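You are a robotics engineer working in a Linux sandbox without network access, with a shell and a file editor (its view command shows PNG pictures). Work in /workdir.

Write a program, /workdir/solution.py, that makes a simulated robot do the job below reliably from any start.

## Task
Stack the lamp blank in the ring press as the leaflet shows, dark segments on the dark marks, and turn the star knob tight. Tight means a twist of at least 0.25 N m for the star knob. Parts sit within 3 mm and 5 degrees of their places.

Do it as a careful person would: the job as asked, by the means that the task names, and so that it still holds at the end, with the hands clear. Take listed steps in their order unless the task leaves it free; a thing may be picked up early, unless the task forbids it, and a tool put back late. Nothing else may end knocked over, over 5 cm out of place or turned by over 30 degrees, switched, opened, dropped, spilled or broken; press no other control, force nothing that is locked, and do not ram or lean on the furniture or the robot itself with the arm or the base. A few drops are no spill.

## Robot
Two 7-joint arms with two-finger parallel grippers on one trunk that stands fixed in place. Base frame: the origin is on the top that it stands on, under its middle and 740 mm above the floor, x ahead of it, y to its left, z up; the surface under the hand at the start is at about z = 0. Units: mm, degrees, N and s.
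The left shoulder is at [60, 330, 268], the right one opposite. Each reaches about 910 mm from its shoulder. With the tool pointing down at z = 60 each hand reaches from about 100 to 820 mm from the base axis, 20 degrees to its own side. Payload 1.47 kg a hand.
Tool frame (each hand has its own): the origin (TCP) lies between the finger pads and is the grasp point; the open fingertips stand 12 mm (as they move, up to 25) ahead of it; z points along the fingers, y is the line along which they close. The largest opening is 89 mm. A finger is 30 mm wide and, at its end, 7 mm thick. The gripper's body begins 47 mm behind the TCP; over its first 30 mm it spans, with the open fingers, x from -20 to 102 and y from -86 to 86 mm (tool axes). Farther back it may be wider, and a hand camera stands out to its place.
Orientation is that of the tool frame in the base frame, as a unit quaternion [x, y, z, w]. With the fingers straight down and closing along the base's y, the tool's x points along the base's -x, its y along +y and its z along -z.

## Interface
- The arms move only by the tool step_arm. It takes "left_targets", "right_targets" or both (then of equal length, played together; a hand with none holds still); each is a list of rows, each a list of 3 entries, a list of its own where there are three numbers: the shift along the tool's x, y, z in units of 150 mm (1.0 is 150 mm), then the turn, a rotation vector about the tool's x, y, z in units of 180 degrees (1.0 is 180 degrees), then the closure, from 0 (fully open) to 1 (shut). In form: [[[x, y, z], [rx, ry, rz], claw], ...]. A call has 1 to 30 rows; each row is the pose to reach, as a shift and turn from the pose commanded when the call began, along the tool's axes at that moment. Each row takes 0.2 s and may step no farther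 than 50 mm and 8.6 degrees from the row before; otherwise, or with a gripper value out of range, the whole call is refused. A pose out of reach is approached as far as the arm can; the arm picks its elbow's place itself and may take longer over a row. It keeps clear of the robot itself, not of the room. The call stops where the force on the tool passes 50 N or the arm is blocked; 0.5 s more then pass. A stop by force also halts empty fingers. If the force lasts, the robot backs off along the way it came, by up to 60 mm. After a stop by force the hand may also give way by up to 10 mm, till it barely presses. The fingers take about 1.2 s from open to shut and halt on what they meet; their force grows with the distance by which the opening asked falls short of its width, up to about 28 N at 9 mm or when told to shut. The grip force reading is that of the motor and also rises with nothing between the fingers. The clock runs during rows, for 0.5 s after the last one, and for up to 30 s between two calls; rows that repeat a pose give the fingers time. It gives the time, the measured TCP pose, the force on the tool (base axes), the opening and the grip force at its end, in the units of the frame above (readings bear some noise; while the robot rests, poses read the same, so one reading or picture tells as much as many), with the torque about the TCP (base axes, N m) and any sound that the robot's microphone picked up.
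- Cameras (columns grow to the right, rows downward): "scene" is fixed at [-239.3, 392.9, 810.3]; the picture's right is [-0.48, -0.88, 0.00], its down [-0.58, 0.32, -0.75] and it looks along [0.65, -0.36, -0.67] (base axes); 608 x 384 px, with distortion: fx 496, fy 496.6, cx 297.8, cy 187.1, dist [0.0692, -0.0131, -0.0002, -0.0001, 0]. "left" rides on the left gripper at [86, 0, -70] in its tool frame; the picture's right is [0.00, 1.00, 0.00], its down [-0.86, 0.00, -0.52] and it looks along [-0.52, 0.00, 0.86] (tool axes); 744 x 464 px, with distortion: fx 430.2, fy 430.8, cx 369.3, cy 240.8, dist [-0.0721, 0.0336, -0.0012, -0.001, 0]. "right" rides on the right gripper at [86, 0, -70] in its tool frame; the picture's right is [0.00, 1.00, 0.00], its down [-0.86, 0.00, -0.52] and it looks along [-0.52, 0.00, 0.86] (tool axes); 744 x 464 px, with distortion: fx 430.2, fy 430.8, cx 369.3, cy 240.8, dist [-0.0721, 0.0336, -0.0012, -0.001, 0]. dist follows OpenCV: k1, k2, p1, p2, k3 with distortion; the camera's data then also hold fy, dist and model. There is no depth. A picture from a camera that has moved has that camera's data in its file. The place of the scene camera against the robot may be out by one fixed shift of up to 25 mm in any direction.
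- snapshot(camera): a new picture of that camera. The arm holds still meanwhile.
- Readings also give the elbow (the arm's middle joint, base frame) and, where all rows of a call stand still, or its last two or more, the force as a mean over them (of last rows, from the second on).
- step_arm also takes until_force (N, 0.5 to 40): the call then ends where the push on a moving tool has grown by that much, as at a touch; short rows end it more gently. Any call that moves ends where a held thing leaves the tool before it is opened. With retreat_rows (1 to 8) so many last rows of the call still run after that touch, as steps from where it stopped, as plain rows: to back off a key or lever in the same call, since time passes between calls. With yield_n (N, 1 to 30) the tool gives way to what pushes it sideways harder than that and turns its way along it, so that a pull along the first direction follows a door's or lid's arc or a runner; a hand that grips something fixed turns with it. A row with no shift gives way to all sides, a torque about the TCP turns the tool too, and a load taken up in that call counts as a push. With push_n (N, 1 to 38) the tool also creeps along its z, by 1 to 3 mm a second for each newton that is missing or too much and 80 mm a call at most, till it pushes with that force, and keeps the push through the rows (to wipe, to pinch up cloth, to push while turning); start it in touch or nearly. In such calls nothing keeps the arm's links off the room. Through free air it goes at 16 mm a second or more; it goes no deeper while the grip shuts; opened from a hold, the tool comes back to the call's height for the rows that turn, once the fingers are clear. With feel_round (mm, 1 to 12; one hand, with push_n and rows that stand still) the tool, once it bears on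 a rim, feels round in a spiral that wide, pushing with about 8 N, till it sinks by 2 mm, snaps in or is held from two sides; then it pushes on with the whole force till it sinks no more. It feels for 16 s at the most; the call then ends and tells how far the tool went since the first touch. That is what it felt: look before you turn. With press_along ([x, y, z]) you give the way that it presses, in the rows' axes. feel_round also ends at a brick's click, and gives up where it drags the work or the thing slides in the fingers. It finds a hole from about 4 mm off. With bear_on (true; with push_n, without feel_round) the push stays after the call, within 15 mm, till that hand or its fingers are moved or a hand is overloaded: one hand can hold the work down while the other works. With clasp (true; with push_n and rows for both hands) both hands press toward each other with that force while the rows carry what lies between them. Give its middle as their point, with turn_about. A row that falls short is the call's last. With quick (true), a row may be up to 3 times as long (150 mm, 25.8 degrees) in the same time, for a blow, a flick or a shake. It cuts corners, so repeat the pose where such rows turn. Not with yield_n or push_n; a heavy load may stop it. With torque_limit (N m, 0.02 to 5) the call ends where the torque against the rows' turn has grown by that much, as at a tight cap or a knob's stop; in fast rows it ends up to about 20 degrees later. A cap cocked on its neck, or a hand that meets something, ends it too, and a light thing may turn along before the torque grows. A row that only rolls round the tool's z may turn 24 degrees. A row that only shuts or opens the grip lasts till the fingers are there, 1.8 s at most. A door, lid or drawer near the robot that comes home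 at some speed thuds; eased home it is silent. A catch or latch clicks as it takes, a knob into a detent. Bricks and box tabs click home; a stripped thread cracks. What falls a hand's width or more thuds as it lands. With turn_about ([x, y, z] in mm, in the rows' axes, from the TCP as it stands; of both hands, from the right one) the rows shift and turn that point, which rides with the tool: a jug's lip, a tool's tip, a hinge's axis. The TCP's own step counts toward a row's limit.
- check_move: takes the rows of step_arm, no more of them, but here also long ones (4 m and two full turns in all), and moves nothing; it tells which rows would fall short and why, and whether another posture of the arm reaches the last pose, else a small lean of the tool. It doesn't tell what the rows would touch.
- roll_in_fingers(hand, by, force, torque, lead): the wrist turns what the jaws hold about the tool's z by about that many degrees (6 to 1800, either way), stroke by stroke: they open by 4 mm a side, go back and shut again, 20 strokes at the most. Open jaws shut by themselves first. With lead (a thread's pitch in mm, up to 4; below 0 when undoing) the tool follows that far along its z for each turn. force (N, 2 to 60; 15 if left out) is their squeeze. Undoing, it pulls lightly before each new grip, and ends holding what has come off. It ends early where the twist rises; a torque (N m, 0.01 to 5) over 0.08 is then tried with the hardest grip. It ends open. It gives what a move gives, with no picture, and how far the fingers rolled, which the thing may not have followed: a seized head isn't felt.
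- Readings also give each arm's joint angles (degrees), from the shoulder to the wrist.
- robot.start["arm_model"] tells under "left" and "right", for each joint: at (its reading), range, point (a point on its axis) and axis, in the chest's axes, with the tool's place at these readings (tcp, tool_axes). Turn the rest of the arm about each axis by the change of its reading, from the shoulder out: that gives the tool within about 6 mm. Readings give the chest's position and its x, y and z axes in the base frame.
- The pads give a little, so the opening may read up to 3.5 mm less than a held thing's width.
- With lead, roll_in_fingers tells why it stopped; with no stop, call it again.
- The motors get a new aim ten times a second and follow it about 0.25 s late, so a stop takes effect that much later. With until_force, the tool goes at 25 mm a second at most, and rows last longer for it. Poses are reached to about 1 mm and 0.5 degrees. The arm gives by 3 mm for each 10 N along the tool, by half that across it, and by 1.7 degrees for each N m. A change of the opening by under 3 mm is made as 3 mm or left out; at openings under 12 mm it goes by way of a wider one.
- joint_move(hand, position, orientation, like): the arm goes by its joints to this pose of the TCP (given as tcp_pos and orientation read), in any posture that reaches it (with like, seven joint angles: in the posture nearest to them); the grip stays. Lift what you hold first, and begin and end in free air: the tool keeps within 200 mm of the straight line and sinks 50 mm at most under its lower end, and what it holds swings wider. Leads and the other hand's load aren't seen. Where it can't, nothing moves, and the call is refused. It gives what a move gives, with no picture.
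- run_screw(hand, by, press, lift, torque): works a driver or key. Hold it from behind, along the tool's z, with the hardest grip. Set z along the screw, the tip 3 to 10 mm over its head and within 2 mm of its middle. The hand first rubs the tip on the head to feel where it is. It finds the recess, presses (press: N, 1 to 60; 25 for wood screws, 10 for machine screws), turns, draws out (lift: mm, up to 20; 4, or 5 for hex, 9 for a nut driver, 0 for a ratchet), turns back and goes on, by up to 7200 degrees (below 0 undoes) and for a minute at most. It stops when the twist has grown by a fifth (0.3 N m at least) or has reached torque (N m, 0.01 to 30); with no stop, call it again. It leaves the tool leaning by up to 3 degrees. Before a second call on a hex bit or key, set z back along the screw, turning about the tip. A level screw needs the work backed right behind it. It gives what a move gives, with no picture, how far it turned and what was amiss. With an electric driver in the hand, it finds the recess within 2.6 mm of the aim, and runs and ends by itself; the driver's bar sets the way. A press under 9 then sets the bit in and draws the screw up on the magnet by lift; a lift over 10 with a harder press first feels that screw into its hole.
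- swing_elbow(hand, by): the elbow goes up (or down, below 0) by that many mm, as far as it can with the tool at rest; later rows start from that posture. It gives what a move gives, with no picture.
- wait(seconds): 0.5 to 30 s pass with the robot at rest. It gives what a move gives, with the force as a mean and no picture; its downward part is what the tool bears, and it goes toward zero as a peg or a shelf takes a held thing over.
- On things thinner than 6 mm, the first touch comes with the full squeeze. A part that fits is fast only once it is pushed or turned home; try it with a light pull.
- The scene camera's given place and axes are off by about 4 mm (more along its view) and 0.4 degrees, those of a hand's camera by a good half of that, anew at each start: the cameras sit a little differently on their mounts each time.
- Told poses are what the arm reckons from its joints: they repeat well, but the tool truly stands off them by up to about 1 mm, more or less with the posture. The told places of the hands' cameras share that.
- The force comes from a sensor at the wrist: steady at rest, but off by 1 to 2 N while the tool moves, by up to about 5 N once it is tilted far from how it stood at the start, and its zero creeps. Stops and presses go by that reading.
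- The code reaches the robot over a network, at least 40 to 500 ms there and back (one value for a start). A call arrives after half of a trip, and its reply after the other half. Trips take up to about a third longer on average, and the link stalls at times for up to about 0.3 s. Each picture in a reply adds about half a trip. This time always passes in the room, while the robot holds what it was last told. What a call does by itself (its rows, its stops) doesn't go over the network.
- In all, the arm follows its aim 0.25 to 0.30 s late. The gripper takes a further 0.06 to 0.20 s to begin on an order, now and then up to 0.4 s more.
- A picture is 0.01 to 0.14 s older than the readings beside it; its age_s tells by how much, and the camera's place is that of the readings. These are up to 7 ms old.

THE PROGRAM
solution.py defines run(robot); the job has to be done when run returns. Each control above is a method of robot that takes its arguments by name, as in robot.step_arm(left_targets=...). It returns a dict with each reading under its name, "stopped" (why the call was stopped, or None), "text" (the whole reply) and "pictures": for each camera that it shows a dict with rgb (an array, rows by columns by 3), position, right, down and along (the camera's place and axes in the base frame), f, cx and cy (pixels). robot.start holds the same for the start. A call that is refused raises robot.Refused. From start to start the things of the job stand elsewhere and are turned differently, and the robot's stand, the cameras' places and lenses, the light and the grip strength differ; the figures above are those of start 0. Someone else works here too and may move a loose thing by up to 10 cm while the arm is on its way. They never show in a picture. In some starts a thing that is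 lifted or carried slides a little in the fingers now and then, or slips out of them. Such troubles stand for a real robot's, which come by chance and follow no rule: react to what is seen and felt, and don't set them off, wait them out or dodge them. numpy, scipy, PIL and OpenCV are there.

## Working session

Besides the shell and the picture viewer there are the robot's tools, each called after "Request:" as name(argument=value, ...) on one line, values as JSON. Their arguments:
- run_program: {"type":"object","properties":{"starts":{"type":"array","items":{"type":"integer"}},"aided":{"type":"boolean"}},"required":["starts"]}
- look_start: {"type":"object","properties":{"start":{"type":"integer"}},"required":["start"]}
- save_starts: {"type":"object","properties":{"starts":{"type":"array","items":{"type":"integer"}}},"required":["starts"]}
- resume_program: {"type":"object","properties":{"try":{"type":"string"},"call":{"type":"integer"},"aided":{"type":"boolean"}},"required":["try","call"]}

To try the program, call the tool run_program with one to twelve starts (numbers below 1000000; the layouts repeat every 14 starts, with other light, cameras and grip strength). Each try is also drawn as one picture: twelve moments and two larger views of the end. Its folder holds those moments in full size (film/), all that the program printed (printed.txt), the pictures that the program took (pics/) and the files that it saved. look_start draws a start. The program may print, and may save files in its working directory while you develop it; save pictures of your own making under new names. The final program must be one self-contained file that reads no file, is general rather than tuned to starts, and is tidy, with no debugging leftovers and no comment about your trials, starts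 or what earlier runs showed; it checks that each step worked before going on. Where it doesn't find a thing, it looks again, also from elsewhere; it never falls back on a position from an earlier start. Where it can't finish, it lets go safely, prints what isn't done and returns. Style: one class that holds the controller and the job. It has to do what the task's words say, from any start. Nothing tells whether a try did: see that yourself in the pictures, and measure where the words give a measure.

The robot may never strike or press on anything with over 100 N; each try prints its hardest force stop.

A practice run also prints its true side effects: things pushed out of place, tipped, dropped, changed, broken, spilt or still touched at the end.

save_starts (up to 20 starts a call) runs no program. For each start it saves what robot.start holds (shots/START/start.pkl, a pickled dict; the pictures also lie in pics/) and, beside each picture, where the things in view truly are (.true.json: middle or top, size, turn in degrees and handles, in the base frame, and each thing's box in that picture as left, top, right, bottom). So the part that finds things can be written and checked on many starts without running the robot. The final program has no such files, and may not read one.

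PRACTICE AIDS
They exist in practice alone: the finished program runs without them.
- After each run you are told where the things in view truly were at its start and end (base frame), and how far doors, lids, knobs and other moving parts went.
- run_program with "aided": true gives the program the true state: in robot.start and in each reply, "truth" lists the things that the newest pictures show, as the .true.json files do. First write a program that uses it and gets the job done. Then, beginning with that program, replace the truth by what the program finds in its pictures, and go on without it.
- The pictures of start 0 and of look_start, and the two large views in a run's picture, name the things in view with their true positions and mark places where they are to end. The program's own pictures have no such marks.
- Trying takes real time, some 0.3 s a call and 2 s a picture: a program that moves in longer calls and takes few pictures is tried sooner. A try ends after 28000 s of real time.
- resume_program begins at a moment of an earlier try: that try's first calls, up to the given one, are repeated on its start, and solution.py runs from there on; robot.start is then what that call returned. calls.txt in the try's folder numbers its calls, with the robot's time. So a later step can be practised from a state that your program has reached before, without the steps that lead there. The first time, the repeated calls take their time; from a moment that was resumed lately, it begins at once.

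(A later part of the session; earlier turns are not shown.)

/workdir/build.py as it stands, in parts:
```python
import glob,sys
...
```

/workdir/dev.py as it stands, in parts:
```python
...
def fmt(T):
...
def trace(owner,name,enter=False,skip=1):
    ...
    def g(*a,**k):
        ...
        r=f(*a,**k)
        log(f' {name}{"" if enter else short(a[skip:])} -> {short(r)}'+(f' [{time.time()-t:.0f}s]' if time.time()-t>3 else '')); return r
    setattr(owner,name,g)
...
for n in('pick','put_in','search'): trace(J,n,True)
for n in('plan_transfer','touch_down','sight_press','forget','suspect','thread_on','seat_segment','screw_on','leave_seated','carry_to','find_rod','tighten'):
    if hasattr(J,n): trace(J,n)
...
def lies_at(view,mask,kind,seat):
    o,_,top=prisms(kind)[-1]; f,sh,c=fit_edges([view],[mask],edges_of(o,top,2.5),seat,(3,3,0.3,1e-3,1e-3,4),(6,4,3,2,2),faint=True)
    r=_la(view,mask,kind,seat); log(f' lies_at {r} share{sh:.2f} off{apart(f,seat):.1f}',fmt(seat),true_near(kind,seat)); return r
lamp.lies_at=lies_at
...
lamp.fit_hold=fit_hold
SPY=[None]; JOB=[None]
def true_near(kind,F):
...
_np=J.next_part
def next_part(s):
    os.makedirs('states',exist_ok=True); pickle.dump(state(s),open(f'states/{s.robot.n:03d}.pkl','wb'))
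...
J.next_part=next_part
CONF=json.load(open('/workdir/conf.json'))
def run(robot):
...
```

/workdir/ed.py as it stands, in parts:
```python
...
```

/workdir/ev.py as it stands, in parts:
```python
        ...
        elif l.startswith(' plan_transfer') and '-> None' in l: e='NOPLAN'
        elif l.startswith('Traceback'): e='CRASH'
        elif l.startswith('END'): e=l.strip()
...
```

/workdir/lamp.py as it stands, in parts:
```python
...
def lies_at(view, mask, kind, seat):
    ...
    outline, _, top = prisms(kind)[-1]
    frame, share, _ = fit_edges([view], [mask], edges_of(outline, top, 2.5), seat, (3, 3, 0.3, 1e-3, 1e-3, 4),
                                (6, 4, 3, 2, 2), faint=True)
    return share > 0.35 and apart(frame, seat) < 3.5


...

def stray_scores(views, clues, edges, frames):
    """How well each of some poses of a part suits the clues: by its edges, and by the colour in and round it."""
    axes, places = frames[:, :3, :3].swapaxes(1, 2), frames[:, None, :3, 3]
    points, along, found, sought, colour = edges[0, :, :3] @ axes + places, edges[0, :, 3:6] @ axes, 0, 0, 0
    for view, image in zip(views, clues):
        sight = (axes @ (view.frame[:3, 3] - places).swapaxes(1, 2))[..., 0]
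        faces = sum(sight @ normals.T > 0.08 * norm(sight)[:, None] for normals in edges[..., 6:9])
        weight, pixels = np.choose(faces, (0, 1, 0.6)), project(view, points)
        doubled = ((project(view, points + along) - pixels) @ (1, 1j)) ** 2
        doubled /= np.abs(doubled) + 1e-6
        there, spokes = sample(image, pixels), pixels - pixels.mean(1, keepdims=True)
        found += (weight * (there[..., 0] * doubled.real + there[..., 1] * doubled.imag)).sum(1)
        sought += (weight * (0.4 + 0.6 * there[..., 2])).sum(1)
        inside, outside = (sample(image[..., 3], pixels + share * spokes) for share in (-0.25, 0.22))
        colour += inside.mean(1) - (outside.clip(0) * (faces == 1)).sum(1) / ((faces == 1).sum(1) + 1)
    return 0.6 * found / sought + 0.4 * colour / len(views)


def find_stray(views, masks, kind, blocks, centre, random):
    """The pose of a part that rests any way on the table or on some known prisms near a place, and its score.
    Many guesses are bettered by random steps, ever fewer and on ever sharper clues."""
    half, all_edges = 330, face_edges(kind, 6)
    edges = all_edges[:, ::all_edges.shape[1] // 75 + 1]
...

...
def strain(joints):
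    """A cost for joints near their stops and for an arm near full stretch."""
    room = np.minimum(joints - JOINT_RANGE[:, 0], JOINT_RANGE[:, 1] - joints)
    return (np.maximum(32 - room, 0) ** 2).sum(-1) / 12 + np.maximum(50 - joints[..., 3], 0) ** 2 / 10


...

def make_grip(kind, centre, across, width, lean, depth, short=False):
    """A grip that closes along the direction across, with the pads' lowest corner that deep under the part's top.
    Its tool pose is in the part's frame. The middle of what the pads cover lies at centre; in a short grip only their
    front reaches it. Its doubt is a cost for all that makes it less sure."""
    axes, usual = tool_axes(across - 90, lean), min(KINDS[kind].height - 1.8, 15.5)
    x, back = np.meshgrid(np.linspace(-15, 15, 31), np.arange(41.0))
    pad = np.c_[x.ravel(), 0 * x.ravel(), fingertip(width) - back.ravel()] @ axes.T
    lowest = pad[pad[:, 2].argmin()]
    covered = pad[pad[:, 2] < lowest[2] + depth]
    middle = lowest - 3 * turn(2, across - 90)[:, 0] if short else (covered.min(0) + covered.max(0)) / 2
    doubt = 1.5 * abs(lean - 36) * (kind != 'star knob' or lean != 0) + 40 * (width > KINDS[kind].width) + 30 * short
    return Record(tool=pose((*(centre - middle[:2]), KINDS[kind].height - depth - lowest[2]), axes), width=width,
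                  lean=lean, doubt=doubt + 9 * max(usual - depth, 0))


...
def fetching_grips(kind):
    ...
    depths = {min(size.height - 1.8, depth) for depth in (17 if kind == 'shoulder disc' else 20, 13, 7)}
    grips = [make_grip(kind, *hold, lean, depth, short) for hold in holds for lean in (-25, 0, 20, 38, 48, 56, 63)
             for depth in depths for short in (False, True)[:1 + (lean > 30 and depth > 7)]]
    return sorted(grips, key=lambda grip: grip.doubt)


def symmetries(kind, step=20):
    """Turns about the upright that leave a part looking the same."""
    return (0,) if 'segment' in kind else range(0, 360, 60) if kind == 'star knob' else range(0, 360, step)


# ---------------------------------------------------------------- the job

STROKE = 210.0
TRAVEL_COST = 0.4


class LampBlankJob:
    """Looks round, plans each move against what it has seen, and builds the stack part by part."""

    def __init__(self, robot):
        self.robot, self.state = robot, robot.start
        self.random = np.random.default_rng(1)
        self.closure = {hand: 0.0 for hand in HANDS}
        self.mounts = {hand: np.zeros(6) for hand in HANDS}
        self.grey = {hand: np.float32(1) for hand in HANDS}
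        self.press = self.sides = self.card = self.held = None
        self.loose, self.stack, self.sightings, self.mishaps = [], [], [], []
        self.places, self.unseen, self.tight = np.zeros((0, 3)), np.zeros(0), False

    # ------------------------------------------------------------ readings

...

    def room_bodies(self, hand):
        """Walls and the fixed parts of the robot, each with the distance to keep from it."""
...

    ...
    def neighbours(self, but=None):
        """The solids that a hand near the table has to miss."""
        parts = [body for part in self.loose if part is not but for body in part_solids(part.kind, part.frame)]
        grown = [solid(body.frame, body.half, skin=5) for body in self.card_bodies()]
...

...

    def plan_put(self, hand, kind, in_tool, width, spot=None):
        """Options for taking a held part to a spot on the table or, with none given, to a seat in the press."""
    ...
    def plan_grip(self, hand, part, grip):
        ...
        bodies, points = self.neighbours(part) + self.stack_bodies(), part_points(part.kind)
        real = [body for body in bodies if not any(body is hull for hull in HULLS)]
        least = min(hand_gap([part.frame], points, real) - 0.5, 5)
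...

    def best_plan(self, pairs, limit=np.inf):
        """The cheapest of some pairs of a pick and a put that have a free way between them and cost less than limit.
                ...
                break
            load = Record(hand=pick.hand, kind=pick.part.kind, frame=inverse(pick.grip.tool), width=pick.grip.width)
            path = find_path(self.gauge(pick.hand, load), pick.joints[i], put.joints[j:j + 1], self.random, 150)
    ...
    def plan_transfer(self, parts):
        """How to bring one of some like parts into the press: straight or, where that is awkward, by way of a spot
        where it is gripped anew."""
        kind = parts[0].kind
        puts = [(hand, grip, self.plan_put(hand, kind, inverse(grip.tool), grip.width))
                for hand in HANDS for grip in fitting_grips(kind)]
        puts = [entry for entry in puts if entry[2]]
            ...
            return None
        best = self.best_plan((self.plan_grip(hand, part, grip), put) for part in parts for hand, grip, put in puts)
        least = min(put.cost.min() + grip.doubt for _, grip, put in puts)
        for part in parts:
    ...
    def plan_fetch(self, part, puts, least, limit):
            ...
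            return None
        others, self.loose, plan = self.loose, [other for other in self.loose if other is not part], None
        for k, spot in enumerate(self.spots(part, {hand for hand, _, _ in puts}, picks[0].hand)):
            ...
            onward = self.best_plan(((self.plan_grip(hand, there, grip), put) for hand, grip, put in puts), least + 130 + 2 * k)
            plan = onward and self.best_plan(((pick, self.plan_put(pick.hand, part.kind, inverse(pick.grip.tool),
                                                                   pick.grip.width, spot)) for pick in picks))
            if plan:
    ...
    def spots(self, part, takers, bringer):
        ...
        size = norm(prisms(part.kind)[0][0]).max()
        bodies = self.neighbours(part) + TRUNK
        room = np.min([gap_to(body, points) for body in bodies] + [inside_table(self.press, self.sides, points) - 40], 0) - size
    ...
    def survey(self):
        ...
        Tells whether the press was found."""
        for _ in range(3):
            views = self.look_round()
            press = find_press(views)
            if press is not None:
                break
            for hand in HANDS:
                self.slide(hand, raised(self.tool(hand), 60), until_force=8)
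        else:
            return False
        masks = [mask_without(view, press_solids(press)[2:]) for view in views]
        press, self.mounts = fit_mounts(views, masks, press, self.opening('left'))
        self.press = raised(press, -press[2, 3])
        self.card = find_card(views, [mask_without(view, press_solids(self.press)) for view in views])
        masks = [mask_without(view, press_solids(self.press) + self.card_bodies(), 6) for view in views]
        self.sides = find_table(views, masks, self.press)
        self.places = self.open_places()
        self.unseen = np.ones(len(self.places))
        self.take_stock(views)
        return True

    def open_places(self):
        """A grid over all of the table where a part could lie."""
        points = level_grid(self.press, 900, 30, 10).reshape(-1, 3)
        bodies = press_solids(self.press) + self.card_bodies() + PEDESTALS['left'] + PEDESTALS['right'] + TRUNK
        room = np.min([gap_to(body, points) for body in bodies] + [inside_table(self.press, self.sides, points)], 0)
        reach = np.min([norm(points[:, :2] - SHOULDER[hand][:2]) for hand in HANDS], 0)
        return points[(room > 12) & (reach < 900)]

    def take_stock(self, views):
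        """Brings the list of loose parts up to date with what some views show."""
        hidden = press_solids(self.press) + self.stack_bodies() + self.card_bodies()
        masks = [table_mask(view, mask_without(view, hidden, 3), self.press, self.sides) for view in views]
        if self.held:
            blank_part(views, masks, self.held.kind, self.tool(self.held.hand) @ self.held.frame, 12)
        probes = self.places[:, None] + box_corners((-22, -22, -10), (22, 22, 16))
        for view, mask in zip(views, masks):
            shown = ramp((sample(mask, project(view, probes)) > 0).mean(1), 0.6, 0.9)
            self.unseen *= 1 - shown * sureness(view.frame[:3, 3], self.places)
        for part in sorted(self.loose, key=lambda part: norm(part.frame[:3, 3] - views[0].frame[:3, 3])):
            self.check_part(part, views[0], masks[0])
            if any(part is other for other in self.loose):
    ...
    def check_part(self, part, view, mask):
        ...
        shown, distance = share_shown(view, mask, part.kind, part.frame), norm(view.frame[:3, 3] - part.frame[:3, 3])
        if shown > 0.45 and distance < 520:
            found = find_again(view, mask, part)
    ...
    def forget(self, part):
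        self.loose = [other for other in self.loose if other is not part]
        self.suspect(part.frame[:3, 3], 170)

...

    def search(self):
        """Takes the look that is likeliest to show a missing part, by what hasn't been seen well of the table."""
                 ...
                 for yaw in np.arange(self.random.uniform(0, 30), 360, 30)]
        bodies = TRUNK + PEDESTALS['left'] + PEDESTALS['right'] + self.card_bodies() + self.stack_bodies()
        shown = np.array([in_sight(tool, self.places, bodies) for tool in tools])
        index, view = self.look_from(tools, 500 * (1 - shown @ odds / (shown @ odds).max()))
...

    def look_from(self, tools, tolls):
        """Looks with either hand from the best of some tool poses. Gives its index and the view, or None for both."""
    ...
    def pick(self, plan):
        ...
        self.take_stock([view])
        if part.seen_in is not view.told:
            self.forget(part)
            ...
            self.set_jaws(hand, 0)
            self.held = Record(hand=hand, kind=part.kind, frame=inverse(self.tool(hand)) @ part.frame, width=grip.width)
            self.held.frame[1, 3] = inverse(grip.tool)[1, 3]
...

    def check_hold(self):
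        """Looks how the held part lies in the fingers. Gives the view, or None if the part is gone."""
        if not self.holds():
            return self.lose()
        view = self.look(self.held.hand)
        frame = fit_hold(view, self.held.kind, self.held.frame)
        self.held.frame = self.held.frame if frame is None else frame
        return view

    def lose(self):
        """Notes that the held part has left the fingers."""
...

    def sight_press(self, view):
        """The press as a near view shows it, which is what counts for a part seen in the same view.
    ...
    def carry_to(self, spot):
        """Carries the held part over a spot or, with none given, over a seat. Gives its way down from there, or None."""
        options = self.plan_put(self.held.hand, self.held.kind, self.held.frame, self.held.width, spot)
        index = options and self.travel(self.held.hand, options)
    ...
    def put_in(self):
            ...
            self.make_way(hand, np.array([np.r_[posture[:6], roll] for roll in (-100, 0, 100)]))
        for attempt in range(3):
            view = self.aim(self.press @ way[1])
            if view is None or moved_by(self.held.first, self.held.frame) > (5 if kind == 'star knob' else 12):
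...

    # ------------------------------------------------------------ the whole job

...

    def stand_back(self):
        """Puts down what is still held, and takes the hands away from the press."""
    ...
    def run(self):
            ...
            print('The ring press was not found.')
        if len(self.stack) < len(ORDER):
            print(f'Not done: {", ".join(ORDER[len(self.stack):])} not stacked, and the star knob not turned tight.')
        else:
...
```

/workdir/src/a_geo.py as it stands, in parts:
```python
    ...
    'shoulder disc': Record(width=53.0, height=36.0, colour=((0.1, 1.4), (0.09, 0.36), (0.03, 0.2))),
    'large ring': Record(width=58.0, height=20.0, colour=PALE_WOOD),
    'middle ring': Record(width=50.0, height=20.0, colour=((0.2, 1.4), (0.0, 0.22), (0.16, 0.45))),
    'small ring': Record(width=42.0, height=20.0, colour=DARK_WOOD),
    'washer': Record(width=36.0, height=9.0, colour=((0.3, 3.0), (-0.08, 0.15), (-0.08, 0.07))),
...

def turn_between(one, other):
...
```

```bash
cd /workdir && cat > /tmp/e5.py <<'EOF'
from ed import *
# ---- finder: edges that all run one way count for little
cut('d','def stray_scores','def find_stray','''def stray_scores(views, clues, edges, frames):
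    """How well each of some poses of a part suits the clues: by its edges, and by the colour in and round it.
    Edges that all run one way, as the wood's grain does, count for little; so does a view that hardly shows the part."""
    axes, places = frames[:, :3, :3].swapaxes(1, 2), frames[:, None, :3, 3]
    points, along, total, shown = edges[0, :, :3] @ axes + places, edges[0, :, 3:6] @ axes, 0, 0
    for view, image in zip(views, clues):
        sight = (axes @ (view.frame[:3, 3] - places).swapaxes(1, 2))[..., 0]
        faces = sum(sight @ normals.T > 0.08 * norm(sight)[:, None] for normals in edges[..., 6:9])
        weight, pixels = np.choose(faces, (0, 1, 0.6)), project(view, points)
        weight /= weight.sum(1, keepdims=True)
        doubled = ((project(view, points + along) - pixels) @ (1, 1j)) ** 2
        doubled /= np.abs(doubled) + 1e-6
        there, spokes = sample(image, pixels), pixels - pixels.mean(1, keepdims=True)
        found = weight * (there[..., 0] * doubled.real + there[..., 1] * doubled.imag)
        inside, outside = (sample(image[..., 3], pixels + share * spokes) for share in (-0.25, 0.22))
        total += 0.7 * (found.sum(1) - np.abs((found * doubled).sum(1)) ** 2 / (np.abs(found).sum(1) + 0.1))
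        total += 0.4 * (inside.mean(1) - (outside.clip(0) * (faces == 1)).sum(1) / ((faces == 1).sum(1) + 1))
        shown += 0.4 + 0.6 * (weight * there[..., 2]).sum(1)
    return total / shown


''')
sub('d','''    frame, share, _ = fit_edges([view], [mask], edges_of(outline, top, 2.5), seat, (3, 3, 0.3, 1e-3, 1e-3, 4),
                                (6, 4, 3, 2, 2), faint=True)
    return share > 0.35 and apart(frame, seat) < 3.5''','''    frame, share, count = fit_edges([view], [mask], edges_of(outline, top, 2.5), seat, (3, 3, 0.3, 1e-3, 1e-3, 4),
                                    (6, 4, 3, 2, 2), faint=True)
    return share > 0.62 and count > 30 and apart(frame, seat) < 3''')
sub('a','''def turn_between(''','''def on_table(frame):
    """Whether a part's pose is that of one lying flat on the table."""
    return tilt_of(frame) < 5 and frame[2, 3] < 4


def turn_between(''')
# ---- grips
cut('e','def make_grip','    axes, usual','''def make_grip(kind, centre, across, width, lean, depth, short=False):
    """A grip that closes along the direction across, with the pads' lowest corner that deep under the part's top.
    Its tool pose is in the part's frame. The middle of what the pads cover lies at centre; in a short grip only their
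    front reaches it. Its doubt is a cost for all that makes it less sure. Where the hand can't lean that far on the
    table, the part is put down on an edge, in the pose rest, and falls flat from there."""
''')
sub('e','''    return Record(tool=pose((*(centre - middle[:2]), KINDS[kind].height - depth - lowest[2]), axes), width=width,
                  lean=lean, doubt=doubt + 9 * max(usual - depth, 0))''','''    rest = pose(axes=tool_axes(across - 90, min(lean, 63)) @ axes.T)
    corners = np.vstack([at_height(outline, bottom) for outline, bottom, _ in prisms(kind)])
    return Record(tool=pose((*(centre - middle[:2]), KINDS[kind].height - depth - lowest[2]), axes), width=width,
                  lean=lean, doubt=doubt + 9 * max(usual - depth, 0), rest=raised(rest, -carry(rest, corners)[:, 2].min()))''')
cut('e','    grips = [make_grip(kind, *hold','    return sorted(grips','''    grips = [make_grip(kind, *hold, lean, depth, short) for hold in holds for lean in (-25, 0, 20, 38, 48, 56, 63, 77, 90)
             for depth in depths for short in (False, True)[:1 + (lean > 30 and depth > 7)]]
    if 'segment' in kind:
        grips.append(make_grip(kind, np.array([10.5, 0]), 270, 61, 90, 24, True))
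''')
cut('e','def symmetries',None,'''def symmetries(kind, step=20):
    """Turns about its own axis that leave a part looking the same."""
    return (0,) if 'segment' in kind else range(0, 360, 60) if kind == 'star knob' else range(0, 360, step)


def like_poses(part, step=20):
    """The poses that a part can be taken to have; for one that stands on edge, either face may count as its top."""
    flipped = part.frame @ pose((0, 0, KINDS[part.kind].height), turn(0, 180))
    frames = [part.frame] + [flipped] * bool(len(prisms(part.kind)) == 1 and tilt_of(flipped) < 130)
    return [frame @ flat_pose(0, 0, yaw) for frame in frames for yaw in symmetries(part.kind, step)]


def load_of(hand, kind, grip):
    """A part as a hand holds it with a grip; its frame is in tool axes."""
    return Record(hand=hand, kind=kind, frame=inverse(grip.tool), width=grip.width, rest=grip.rest)


def way_off(tool, slant):
    """The shift that lifts a hand off a part along the pads: straight up, or with a slant also back along the fingers."""
    away = np.array([*(slant * -tool[:2, 2]), 1])
    away -= (away @ tool[:3, 1]) * tool[:3, 1]
    return away * HOVER / max(away[2], 0.6)
''')
# ---- planning
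cut('f','    def plan_put','    def best_plan','''    def plan_put(self, load, spot=None):
        """Options for taking a load to a spot on the table or, with none given, to a seat in the press."""
        places = [place @ flat_pose(0, 0, yaw) @ load.rest for place in (self.seats(load.kind) if spot is None else [spot])
                  for yaw in (range(0, 360, 20) if load.kind == 'star knob' else symmetries(load.kind))]
        if spot is None:
            ways = [way for place in places for way in self.ways_in(load.kind, place)]
            bodies = [body for body in self.neighbours() if body.frame[2, 3] + body.half[2] > FENCE_TOP + 1]
        else:
            ways, bodies = [[raised(place, HOVER), place] for place in places], self.neighbours() + self.stack_bodies()
        options = self.approaches(load.hand, [[frame @ inverse(load.frame) for frame in way] for way in ways], load.width + 2,
                                  bodies, part_solids(load.kind, load.frame),
                                  [12 * tilt_of(way[-1]) * (spot is None) for way in ways])
        return options and Record(**vars(options), ways=ways)

    def plan_grip(self, hand, part, grip):
        """Options for taking a part with a grip, from straight above if there is room, else along the fingers."""
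        corners = np.vstack([box_corners(*box) for box in finger_boxes(grip.width) + finger_boxes(grip.width + 18) + BODY_BOXES])
        tools = [frame @ grip.tool for frame in like_poses(part)]
        tools = [tool for tool in tools if carry(tool, corners)[:, 2].min() > 1 and len(postures(hand, tool))]
        if not tools:
            return None
        bodies, points = self.neighbours(part) + self.stack_bodies(), part_points(part.kind)
        real = [body for body in bodies if not any(body is hull for hull in HULLS)]
        least = min(hand_gap([part.frame], points, real) - 0.5, 5)
        for play, slant in ((18, 0), (9, 0), (18, 1), (9, 1)):
            ways = [[shifted(tool, way_off(tool, slant)), tool] for tool in tools
                    if hand_gap([part.frame, shifted(part.frame, way_off(tool, slant))], points, real) > least]
            options = self.approaches(hand, ways, grip.width + play, bodies, tolls=[60 * abs(way[1][2, 1]) for way in ways])
            if options:
                options.cost += 40 * (play < 18) + 20 * slant + grip.doubt
                return Record(**vars(options), ways=ways, hand=hand, part=part, grip=grip, play=play, spot=None)
        return None

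''')
sub('f',"load = Record(hand=pick.hand, kind=pick.part.kind, frame=inverse(pick.grip.tool), width=pick.grip.width)","load = load_of(pick.hand, pick.part.kind, pick.grip)")
sub('f','''        puts = [(hand, grip, self.plan_put(hand, kind, inverse(grip.tool), grip.width))
                for hand in HANDS for grip in fitting_grips(kind)]''','''        puts = [(hand, grip, self.plan_put(load_of(hand, kind, grip))) for hand in HANDS for grip in fitting_grips(kind)]''')
sub('f',"for part in parts for hand, grip, put in puts)\n        least","for part in parts if on_table(part.frame)\n                              for hand, grip, put in puts)\n        least")
sub('f','''straight or, where that is awkward, by way of a spot
        where it is gripped anew."""''','''straight or, where that is awkward or it doesn't lie
        flat on the table, by way of a spot where it is gripped anew."""''')
sub('f','''            plan = onward and self.best_plan(((pick, self.plan_put(pick.hand, part.kind, inverse(pick.grip.tool),
                                                                   pick.grip.width, spot)) for pick in picks))''','''            plan = onward and self.best_plan((pick, self.plan_put(load_of(pick.hand, part.kind, pick.grip), spot)) for pick in picks)''')
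sub('f',"np.zeros(0), False\n","np.zeros(0), False\n        self.astray = 0\n")
sub('f','''    def room_bodies(''','''    def blocks(self):
        """The prisms of the press and of all parts known to lie flat."""
        parts = self.stack + [part for part in self.loose if on_table(part.frame)]
        return placed(PRESS_PRISMS, self.press) + [block for part in parts for block in placed(prisms(part.kind), part.frame)]

    def room_bodies(''')
# ---- work
sub('g',"self.unseen = np.ones(len(self.places))","self.unseen = 1.0 * (self.places[:, 2] < PLATE_TOP)")
cut('g','    def open_places','        room = np.min','''    def open_places(self):
        """A grid over all of the table and the press where a part could lie."""
        points, (plate, _, rod) = level_grid(self.press, 900, 30, 10).reshape(-1, 3), press_solids(self.press)
        points[gap_to(plate, points) < 12, 2] = 70
        bodies = [solid(rod.frame, rod.half, 30)] + self.card_bodies() + PEDESTALS['left'] + PEDESTALS['right'] + TRUNK
''')
sub('g',"        if shown > 0.45 and distance < 520:","        if shown > 0.45 and distance < 520 and on_table(part.frame):")
cut('g','    def search(self)','        odds =','''    def search(self, kind):
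        """Takes the look that is likeliest to show a missing part, by what hasn't been seen well of the table.
        While a part is astray, one that seems to lie flat is examined too."""
''')
cut('g','''        bodies = TRUNK + PEDESTALS['left'] + PEDESTALS['right'] + self.card_bodies() + self.stack_bodies()
        shown''','    def look_from','''        shown = np.array([in_sight(tool, self.places, self.screens()) for tool in tools])
        index, view = self.look_from(tools, 500 * (1 - shown @ odds / (shown @ odds).max()))
        self.unseen *= 1 - 0.6 * shown[np.argmax(shown @ odds) if view is None else index]
        if view is None:
            return
        known = list(self.loose)
        self.take_stock([view])
        fresh = [part for part in self.loose if part.kind == kind and not any(part is other for other in known)]
        if self.astray or not fresh:
            self.loose = without(self.loose, *fresh)
            found = self.examine(kind, [view])
            self.astray = 0 if found else max(self.astray - 1, 0)
            for part in [found] if found else fresh:
                self.note(part)

    def screens(self):
        """The solids that may hide a place."""
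        return TRUNK + PEDESTALS['left'] + PEDESTALS['right'] + self.card_bodies() + self.stack_bodies()

    def look_aside(self, target, views):
        """A view of a place from another side than those of some views, or None."""
        tools = [viewing_pose(target, yaw, lean, 270) for lean in (-8, 10, 55)
                 for yaw in np.arange(self.random.uniform(0, 20), 360, 20)]
        tolls = np.array([600 * (in_sight(tool, target[None], self.screens())[0] == 0) for tool in tools], float)
        sights = np.array([carry(tool, CAMERA_PLACE) - target for tool in tools]) / 270
        for view in views:
            sight = view.frame[:3, 3] - target
            tolls += 400 * np.exp(-(norm(sights - sight / norm(sight)) / 0.55) ** 2)
        return self.look_from(tools, tolls)[1]

    def examine(self, kind, views):
        """Looks in some views for a part that may lie any way, on anything; a likely one is looked at from three
        sides in all. Gives the part, or None."""
        views, centre = list(views), on_level(views[0], [views[0].centre], 20)[0]
        while True:
            masks = [table_mask(view, mask_without(view, press_solids(self.press)[2:] + self.card_bodies(), 3),
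                                self.press, self.sides) for view in views]
            frame, score = find_stray(views, masks, kind, self.blocks(), centre, self.random)
            if score < 0.22 + 0.04 * len(views):
                return None
            centre = carry(frame, (0, 0, KINDS[kind].height / 2))
            view = self.look_aside(centre, views) if len(views) < 3 else None
            if view is None:
                part = Record(kind=kind, frame=frame, seen_from=300, seen_in=None)
                part.frame = min(like_poses(part, 360), key=tilt_of)
                return part
            views.append(view)

    def note(self, part):
        """Adds a part to the stack if it lies in a free seat, else to the loose ones."""
        for seat in self.seats(part.kind) if part.kind != 'star knob' else ():
            if min(moved_by(frame, seat) for frame in like_poses(part, 2)) < 4.5:
                return self.stack.append(Record(kind=part.kind, frame=seat))
        if on_table(part.frame):
            part.frame = flat_pose(*part.frame[:2, 3], yaw_of(part.frame))
        self.loose.append(part)

    def inspect(self, segments, views):
        """Makes sure that stacked segments lie in their seats, from up to three sides. One that doesn't is loose again."""
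        def doubted():
            masks = [mask_without(view, press_solids(self.press)[2:]) for view in views]
            return [part for part in segments if not any(lies_at(*seen, part.kind, part.frame) for seen in zip(views, masks))]

        for _ in range(3 - len(views)):
            segments = doubted()
            view = segments and self.look_aside(np.mean([part.frame[:3, 3] for part in segments], 0) + (0, 0, 26), views)
            views = views + [view] * bool(view)
        for part in doubted() if views else ():
            self.stack = without(self.stack, part)
            self.note(self.examine(part.kind, views[::-1]) or part)

''')
sub('g',"        self.loose = [other for other in self.loose if other is not part]\n        self.suspect","        self.loose = without(self.loose, part)\n        self.suspect")
sub('f',"others, self.loose, plan = self.loose, [other for other in self.loose if other is not part], None","others, self.loose, plan = self.loose, without(self.loose, part), None")
sub('f','''class LampBlankJob:''','''def without(parts, *gone):
    return [part for part in parts if not any(part is other for other in gone)]


class LampBlankJob:''')
sub('g',"fresh = [part for part in self.loose if part.kind == kind and not any(part is other for other in known)]","fresh = [part for part in without(self.loose, *known) if part.kind == kind]")
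sub('f',"real = [body for body in bodies if not any(body is hull for hull in HULLS)]","real = without(bodies, *HULLS)")
sub('f',"parts = [body for part in self.loose if part is not but for body","parts = [body for part in without(self.loose, but) for body")
sub('f',"def without(parts, *gone):\n    return [part for part in parts if not any(part is other for other in gone)]","def without(things, *gone):\n    return [thing for thing in things if not any(thing is other for other in gone)]")
cut('g','''        if part.seen_in is not view.told:''','''        bodies = self.neighbours(part)''','''        if on_table(part.frame) and part.seen_in is not view.told:
            self.forget(part)
            return False
        hover = self.tool(hand)
        tool = min((frame @ grip.tool for frame in like_poses(part, 2)), key=lambda tool: turn_between(tool, hover))
''')
cut('g','''            self.held = Record(hand=hand, kind=part.kind''','    def check_hold','''            self.held = load_of(hand, part.kind, grip)
            self.held.frame[::2, 3] = (inverse(self.tool(hand)) @ tool @ self.held.frame)[::2, 3]
            self.held.first = self.held.frame
        self.loose = without(self.loose, part)
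        if not (self.held and self.holds()):
            self.lose(hand, grip.width + plan.play)
            self.mishaps.append((hand, posture))
        self.slide(hand, shifted(tool, away), step=12)
        return self.held is not None and self.check_hold() is not None

''')
sub('g',"            return self.lose()\n","            return self.lose(self.held.hand)\n")
sub('g',"            self.lose()\n","            self.lose(self.held.hand)\n")
cut('g','    def lose(self)','    def sight_press','''    def lose(self, hand, opening=60):
        """Notes that the part which a hand should hold is astray near it; the next few looks are for that part."""
        self.held, self.astray = None, 4
        self.suspect(self.tool(hand)[:3, 3], 200)
        self.set_jaws(hand, opening)

''')
sub('g',"self.plan_put(self.held.hand, self.held.kind, self.held.frame, self.held.width, spot)","self.plan_put(self.held, spot)")
cut('g','''        for attempt in range(3):
            view = self.aim''','    # ------------------------------------------------------------ the whole job','''        for _ in range(3):
            view = self.aim(self.press @ way[1])
            if view is None or moved_by(self.held.first, self.held.frame) > (5 if kind == 'star knob' else 12):
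                break
            height, seat = self.tool(hand)[2, 3], levelled(self.press @ way[-1])
            if 'segment' in kind:
                fitted = self.seat_segment(*self.sight_press(view) @ way[[2, -1]])
            else:
                fitted = self.screw_on(seat) if kind == 'star knob' else self.thread_on(seat)
            if fitted and self.holds():
                return self.leave_seated(levelled(self.press @ way[-1]), height, back)
            self.lift_to(hand, height)
        else:
            self.mishaps.append((hand, posture))
        self.slide(hand, pose(back[:3, 3], self.tool(hand)[:3, :3]))

    def leave_seated(self, seat, height, back):
        """Lets go of a seated part, lifts the hand to a height and takes it back. The knob is turned tight first;
        a segment is inspected afterwards, and with the last one all of them are."""
        held, hand = self.held, self.held.hand
        if held.kind == 'star knob':
            self.tight = self.tighten(hand)
        self.let_go(hand, held.width, height)
        self.stack.append(Record(kind=held.kind, frame=seat))
        self.mishaps, view = [], self.look(hand) if 'segment' in held.kind else None
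        self.slide(hand, pose(back[:3, 3], self.tool(hand)[:3, :3]))
        if view:
            self.inspect(self.stack if len(self.stack) == 8 else self.stack[-1:], [view])

    def set_down(self, first=None):
        """Puts the held part on the table: at the spot given, else at the first free one that the arm gets to."""
        held, hand = self.held, self.held.hand
        for spot in [first] * (first is not None) + self.spots(held, [hand], hand):
            way = self.carry_to(spot)
            view = way and self.check_hold()
            if not self.held:
                return
            if view:
                self.take_stock([view])
                if hand_gap(way[-1:], part_points(held.kind), self.neighbours()) > 4:
                    break
        height, lowest = self.tool(hand)[2, 3], carry(self.tool(hand) @ held.frame, part_points(held.kind))[:, 2].min()
        self.touch_down(hand, raised(self.tool(hand), -lowest), beyond=16)
        frame = self.tool(hand) @ held.frame
        self.let_go(hand, held.width, height)
        self.loose.append(Record(kind=held.kind, frame=flat_pose(*frame[:2, 3], yaw_of(frame)), seen_from=300, seen_in=None))

''')
cut('g','    def next_part','    def stand_back','''    def missing(self):
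        """The kinds of the parts that aren't stacked yet, in their order."""
        stacked = [part.kind for part in self.stack]
        return [kind for k, kind in enumerate(ORDER) if ORDER[:k].count(kind) >= stacked.count(kind)]

    def next_part(self):
        """One try at the part that comes next: a look for it, a move to a better spot, or the move into the press."""
        kind = self.missing()[0]
        parts = [part for part in self.loose if part.kind == kind and not self.astray]
        parts = [part for part in parts if not on_table(part.frame)] or parts
        plan = self.plan_transfer(parts) if parts else None
        if plan is None:
            for part in parts:
                self.forget(part)
            return self.search(kind)
        if self.pick(plan) and plan.spot is None:
            self.put_in()
        if self.held:
            self.set_down(plan.spot)
            if kind == 'shoulder disc' and plan.spot is None:
                self.inspect(self.stack, [])

    def build(self):
        """Stacks part after part, till all are in or one has had too many tries."""
        most, tries = 0, 0
        while self.missing() and tries < 30:
            self.next_part()
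            most, tries = max(most, len(self.stack)), (tries + 1) * (len(self.stack) <= most)

''')
sub('g','''        if len(self.stack) < len(ORDER):
            print(f'Not done: {", ".join(ORDER[len(self.stack):])} not''','''        if self.missing():
            print(f'Not done: {", ".join(self.missing())} not''')
sub('dev.py',"'find_rod','tighten')","'find_rod','tighten','examine','note','lose')")
sub('dev.py',"SPY=[None]",'''_fs=lamp.find_stray
def find_stray(views,masks,kind,blocks,centre,random):
    F,s=_fs(views,masks,kind,blocks,centre,random); log(f' find_stray {kind} views{len(views)} score {s:.2f}',fmt(F),'c',carry(F,(0,0,KINDS[kind].height/2)),true_near(kind,F)); return F,s
lamp.find_stray=find_stray
SPY=[None]''')
sub('dev.py',"share{sh:.2f} off","share{sh:.2f} n{c} off")
EOF
PYTHONPATH=.:$PYTHONPATH python3 /tmp/e5.py; python3 t27.py 026_start29:dark:195 026_start29:dark:193 026_start37:middle:325 026_start37:middle:325,327,329 026_start37:middle:329 029_start49:star:404 029_start49:star:404,407,410 | awk 'NR%2'; cat t9.py
```

```text
026_start29:dark:195 score 1.00 [114.88  29.36  16.43] tilt 90.8 xz 1.00 dark segment [115.0, 28.0, 15.0] 90 1s
026_start29:dark:193 score 0.40 [ 203.34 -141.21   52.09] tilt 149.9 xz 0.43 dark segment [195.0, -130.0, 31.0] 0 1s
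026_start37:middle:325 score 0.86 [450.74 108.8   67.44] tilt 1.0 xz -0.01 middle neck ring [451.0, 110.0, 68.0] 0 1s
026_start37:middle:325,327,329 score 0.51 [450.69 108.29  68.86] tilt 1.9 xz -0.03 middle neck ring [451.0, 110.0, 68.0] 0 2s
026_start37:middle:329 score 0.11 [486.04 117.34  87.22] tilt 99.5 xz -0.98 middle neck ring [451.0, 110.0, 68.0] 0 1s
029_start49:star:404 score 0.56 [129.85   4.44  19.4 ] tilt 28.8 xz -0.11 star knob [128.0, 3.0, 19.0] 41 1s
029_start49:star:404,407,410 score 0.48 [128.44   1.97  19.38] tilt 41.2 xz 0.61 star knob [128.0, 3.0, 19.0] 41 2s
from ds import *
from truth import layout
from t7 import NAMES
import time,sys,types
V=os.environ.get('V')
class Fake:
    class Refused(Exception): pass
    def __init__(s,q):
        s.start={}; s.z=[]; s.n=0; s.h=None; s.top={h:0 for h in HANDS}
        for h in HANDS: s.set(h,np.array(q[h])); s.start[h+'_opening']=89
        s.start['stopped']=None
    def set(s,h,q):
        T=tool_pose(h,q); s.start.update({h+'_joint angles':q,h+'_tcp_pos':T[:3,3],h+'_orientation':Rotation.from_matrix(T[:3,:3]).as_quat()})
    def joint_move(s,hand,position,orientation,like): s.set(hand,np.array(like)); s.n+=1; s.top[hand]=max(s.top[hand],position[2]); s.z.append(round(position[2]) if hand==s.h else -round(position[2])); return s.start
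def job_for(k):
    Vw,P,C,S,M=world(k); r=Fake(Vw[-1].q); j=LampBlankJob(r); j.press,j.card,j.sides=P,C,S
    j.loose=[Record(kind=NAMES[t['name']],frame=flat_pose(*t['centre'][:2],t['yaw']-90*('segment' in t['name']))) for t in layout(k) if t['name']!='leaflet']
    if k==8: j.loose.append(Record(kind='pale segment',frame=flat_pose(16,185,-178)))
    if k==3: j.card=None
    return j,r
if __name__=='__main__':
  for k in map(int,sys.argv[1:]):
    j,r=job_for(k); t0=time.time(); out=[]
    while len(j.stack)<14:
        kind=ORDER[len(j.stack)]; parts=[p for p in j.loose if p.kind==kind]
        if not parts: out.append('none '+kind); break
        t=time.time(); plan=j.plan_transfer(parts); t=time.time()-t; n0=r.n
        if plan is None:
            out.append(f'FAIL {kind} {[p.frame[:2,3] for p in parts]} {t:.0f}s'); j.loose.remove(parts[0]); j.stack.append(Record(kind=kind,frame=j.seats(kind)[0])); continue
        h=r.h=plan.hand; r.start[h+'_opening']=plan.grip.width+plan.play
        a=j.travel(h,plan)
        if a is None and len(out)<30: out.append(f'{kind[:2]} NOPATH {h[0]}{plan.grip.lean} c{plan.total:.0f}'); continue
        j.loose=[p for p in j.loose if p is not plan.part]
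        j.held=Record(hand=h,kind=kind,frame=inverse(plan.grip.tool),width=plan.grip.width); r.start[h+'_opening']=plan.grip.width
        r.top[h]=0; r.z=[]; put=j.plan_put(h,kind,j.held.frame,plan.grip.width,plan.spot); b=j.travel(h,put); j.held=None
        out.append(f"{kind[:2]}{'' if plan.spot is None else '*'}:{h[0]}{plan.grip.lean}/{plan.grip.width:.0f}{'/9' if plan.play<18 else ''}{'' if plan.grip.doubt<30 else ' d%.0f'%plan.grip.doubt} c{plan.total:.0f} m{r.n-n0}"+(f' Z{r.z}' if r.top[h]>(190 if 'seg' in kind else 270) else '')+(' NOPATH' if a is None or b is None else '')+(f' {t:.0f}s' if t>4 else ''))
        part=Record(kind=kind,frame=put.ways[put.index[b or 0]][-1]); j.mishaps=[]
        (j.stack if plan.spot is None else j.loose).append(part)
        if len(out)>30: break
    print(k,f'{time.time()-t0:.0f}s',r.n,' | '.join(o for o in out if V or '*' in o or 'Z' in o or 'NOP' in o or 'FAIL' in o or o[-1]=='s' or int(o.split(' c')[1].split()[0])>150),flush=True)
```

```bash
cd /workdir && cat > /tmp/e6.py <<'EOF'
from ed import *
sub('t9.py',"j.held=Record(hand=h,kind=kind,frame=inverse(plan.grip.tool),width=plan.grip.width)","j.held=load_of(h,kind,plan.grip)")
sub('t9.py',"j.plan_put(h,kind,j.held.frame,plan.grip.width,plan.spot)","j.plan_put(j.held,plan.spot)")
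sub('dev.py',"CONF=json.load",'''_ct=J.carry_to; DROPS=[]; RNG=[None]
def carry_to(s,spot):
    """chaos: drop the part on purpose, to practise finding it"""
    c=CONF.get('chaos'); held=s.held; h=held.hand
    if c and spot is None and len(s.stack) not in DROPS and len(s.stack) in c.get('at',range(14)):
        if RNG[0] is None: RNG[0]=np.random.default_rng(int(abs(s.press[0,3]*100))+c.get('seed',0))
        r=RNG[0]; DROPS.append(len(s.stack))
        if r.random()<c.get('p',0.6):
            for _ in range(40):
                near=r.random()<c.get('near',0.6); a=r.uniform(0,6.28); d=r.uniform(45,150) if near else r.uniform(150,330)
                if held.kind=='shoulder disc': d+=70
                xy=s.press[:2,3]+d*np.array([np.cos(a),np.sin(a)])
                H=relief(s.blocks(),np.r_[xy,0],60)[35:85,35:85].max()
                tilt=r.uniform(0,25 if held.kind=='shoulder disc' else 75)*(r.random()<0.85); b=r.uniform(0,360)
                rest=pose(axes=turn(2,b)@turn(0,tilt)@turn(2,-b)); rest=raised(rest,-carry(rest,part_points(held.kind))[:,2].min())
                sp=flat_pose(*xy,r.uniform(0,360),H+r.uniform(15,40))
                if hand_gap([sp@rest],part_points(held.kind),s.neighbours()+s.stack_bodies()+TRUNK)<8: continue
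                o=s.plan_put(Record(**{**vars(held),'rest':rest}),sp)
                if not o or o.cost.min()>120: continue
                if min(carry(w[-1]@inverse(held.frame),hand_points(held.width+20))[:,2].min() for w in o.ways)<10: continue
                i=s.travel(h,o)
                if i is None: break
                s.slide(h,o.ways[o.index[i]][-1]@inverse(held.frame),step=12,until_force=6); log('CHAOS drop',held.kind,fmt(sp@rest))
                s.set_jaws(h,held.width+25); s.lift_to(h,s.tool(h)[2,3]+HOVER); s.lose(h); return None
            if not s.holds(): s.lose(h); return None
    return _ct(s,spot)
J.carry_to=carry_to
CONF=json.load''')
sub('ev.py',"        elif l.startswith('Traceback')","        elif l.startswith('CHAOS'): e='DROP'\n        elif l.startswith(' examine'): e='ex:'+l[l.index('->')+3:].strip().replace(' segment','').replace(' ring','')\n        elif l.startswith('Traceback')")
EOF
PYTHONPATH=.:$PYTHONPATH python3 /tmp/e6.py; cat > t29.py <<'EOF'
"""planning for strays in resting poses"""
from t9 import *
rng=np.random.default_rng(int(sys.argv[1]))
def rest(kind,up,xy,yaw,z=0):
    up=np.array(up,float)/norm(up); A=turn(2,yaw)@turn(1,-np.degrees(np.arccos(up[2])))@turn(2,-np.degrees(np.arctan2(up[1],up[0])))
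    F=pose((*xy,0),A); return raised(F,z-carry(F,part_points(kind))[:,2].min())
cases=[('dark segment',(1,0,0)),('dark segment',(-1,0,0)),('dark segment',(.383,-.924,0)),('dark segment',(.3,.3,1)),('star knob',(.65,.1,.75)),('star knob',(0,0,-1)),('star knob',(1,0,0)),('large ring',(1,0,0)),('small ring',(.5,0,1)),('washer',(.4,0,1)),('shoulder disc',(.2,0,1))]
for kind,up in cases:
  for k in (0,5):
    j,r=job_for(k); j.places=j.open_places(); j.unseen=0*j.places[:,0]
    for q in ORDER[:ORDER.index(kind)]:
        j.stack.append(Record(kind=q,frame=j.seats(q)[0]))
    j.loose=[p for p in j.loose if p.kind in j.missing()[1:] and p.kind!=kind]
    while True:
        xy=j.press[:2,3]+rng.uniform(-300,300,2); F=rest(kind,up,xy,rng.uniform(0,360))
        if hand_gap([F],part_points(kind),j.neighbours())>10: break
    part=Record(kind=kind,frame=F); j.loose.append(part); t=time.time(); plan=j.plan_transfer([part])
    print(kind,up,k,xy.round(),None if plan is None else f'{plan.hand} lean{plan.grip.lean} w{plan.grip.width} d{plan.grip.doubt:.0f} c{plan.total:.0f} rest{tilt_of(plan.grip.rest):.0f} down{-plan.ways[plan.index[0]][1][2,2]:.2f} y{plan.ways[plan.index[0]][1][2,1]:.2f}',f'{time.time()-t:.0f}s',flush=True)
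EOF
python3 build.py; python3 t29.py 1
```

```text
dark segment (1, 0, 0) 0 [468. 325.] left lean48 w62 d58 c137 rest0 down0.74 y0.00 3s
dark segment (1, 0, 0) 5 [126. 207.] left lean56 w62 d100 c251 rest0 down0.83 y0.00 4s
dark segment (-1, 0, 0) 0 [359. 228.] right lean90 w62 d151 c215 rest27 down1.00 y0.00 3s
dark segment (-1, 0, 0) 5 [232. -88.] left lean90 w62 d151 c228 rest27 down1.00 y0.00 3s
dark segment (0.383, -0.924, 0) 0 [329.  46.] left lean77 w30 d92 c201 rest14 down0.90 y0.38 4s
dark segment (0.383, -0.924, 0) 5 [687. 189.] left lean77 w30 d92 c197 rest14 down0.90 y0.38 3s
dark segment (0.3, 0.3, 1) 0 [627. 122.] left lean20 w30 d24 c104 rest0 down0.77 y0.28 3s
dark segment (0.3, 0.3, 1) 5 [134.  72.] left lean38 w30 d3 c104 rest0 down0.56 y0.28 3s
star knob (0.65, 0.1, 0.75) 0 [198. 139.] right lean38 w56.0 d3 c82 rest0 down0.99 y0.10 2s
star knob (0.65, 0.1, 0.75) 5 [199. 246.] right lean38 w56.0 d3 c90 rest0 down0.97 y-0.24 2s
star knob (0, 0, -1) 0 [ 633. -130.] None 0s
star knob (0, 0, -1) 5 [ 225. -196.] None 1s
star knob (1, 0, 0) 0 [678. 281.] left lean77 w56.0 d62 c159 rest14 down0.97 y0.00 2s
star knob (1, 0, 0) 5 [ 274. -241.] right lean48 w56.0 d18 c100 rest0 down0.74 y0.00 2s
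large ring (1, 0, 0) 0 [593. 256.] left lean48 w58.0 d18 c104 rest0 down0.73 y0.17 3s
large ring (1, 0, 0) 5 [ 688. -155.] right lean48 w58.0 d18 c116 rest0 down0.73 y0.17 3s
small ring (0.5, 0, 1) 0 [698.   8.] right lean38 w42.0 d3 c107 rest0 down0.98 y-0.08 3s
small ring (0.5, 0, 1) 5 [124. 159.] right lean38 w42.0 d3 c75 rest0 down0.98 y0.08 3s
washer (0.4, 0, 1) 0 [657. 286.] left lean38 w36.0 d3 c83 rest0 down0.96 y0.06 3s
washer (0.4, 0, 1) 5 [257. 216.] left lean38 w36.0 d3 c85 rest0 down0.96 y0.06 4s
shoulder disc (0.2, 0, 1) 0 [225. 135.] right lean38 w53.0 d3 c63 rest0 down0.65 y0.03 5s
shoulder disc (0.2, 0, 1) 5 [707. -99.] right lean38 w53.0 d3 c79 rest0 down0.89 y-0.03 3s
```

```bash
cd /workdir && cat > /tmp/e7.py <<'EOF'
from ed import *
cut('e','    grips = [make_grip(kind, *hold','    return sorted(grips','''    grips = [make_grip(kind, *hold, lean, depth, short) for hold in holds for lean in (-25, 0, 20, 38, 48, 56, 63, 77, 89)
             for depth in depths for short in (False, True)[:1 + (30 < lean < 70 and depth > 7)]]
    # These are for a segment that stands on its broad side and for the knob upside down.
    grips += [make_grip(kind, np.array([16.5, 0]), 270, 61, 89, 24, True)] * ('segment' in kind)
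    grips += [make_grip(kind, np.zeros(2), 30, size.width, 150, 51.5)] * (kind == 'star knob')
''')
sub('e',"covered = pad[pad[:, 2] < lowest[2] + depth]","covered = pad[np.abs(pad[:, 2] - lowest[2] - depth + 12) < 12]")
sub('g',"frame = fit_hold(view, self.held.kind, self.held.frame)\n","frame = fit_hold(view, self.held.kind, self.held.frame) if tilt_of(self.held.rest) < 1 else None\n")
EOF
PYTHONPATH=.:$PYTHONPATH python3 /tmp/e7.py; python3 t29.py 2 | grep "(-1\|0, -1\|knob"; echo '{"chaos":{"p":0.7},"stop":4}' > conf.json
```

```text
dark segment (-1, 0, 0) 0 [352. 309.] None 2s
dark segment (-1, 0, 0) 5 [ 526. -181.] None 3s
star knob (0.65, 0.1, 0.75) 0 [435. 293.] left lean38 w56.0 d3 c81 rest0 down0.97 y-0.24 2s
star knob (0.65, 0.1, 0.75) 5 [341. 339.] left lean0 w56.0 d0 c59 rest0 down0.75 y0.10 2s
star knob (0, 0, -1) 0 [620.  -1.] right lean150 w56.0 d171 c291 rest87 down0.87 y0.00 1s
star knob (0, 0, -1) 5 [ 213. -137.] left lean150 w56.0 d171 c244 rest87 down0.87 y0.00 1s
star knob (1, 0, 0) 0 [221.  25.] right lean77 w56.0 d62 c134 rest14 down0.97 y0.00 3s
star knob (1, 0, 0) 5 [560.  99.] left lean48 w56.0 d18 c104 rest0 down0.74 y0.00 2s
```

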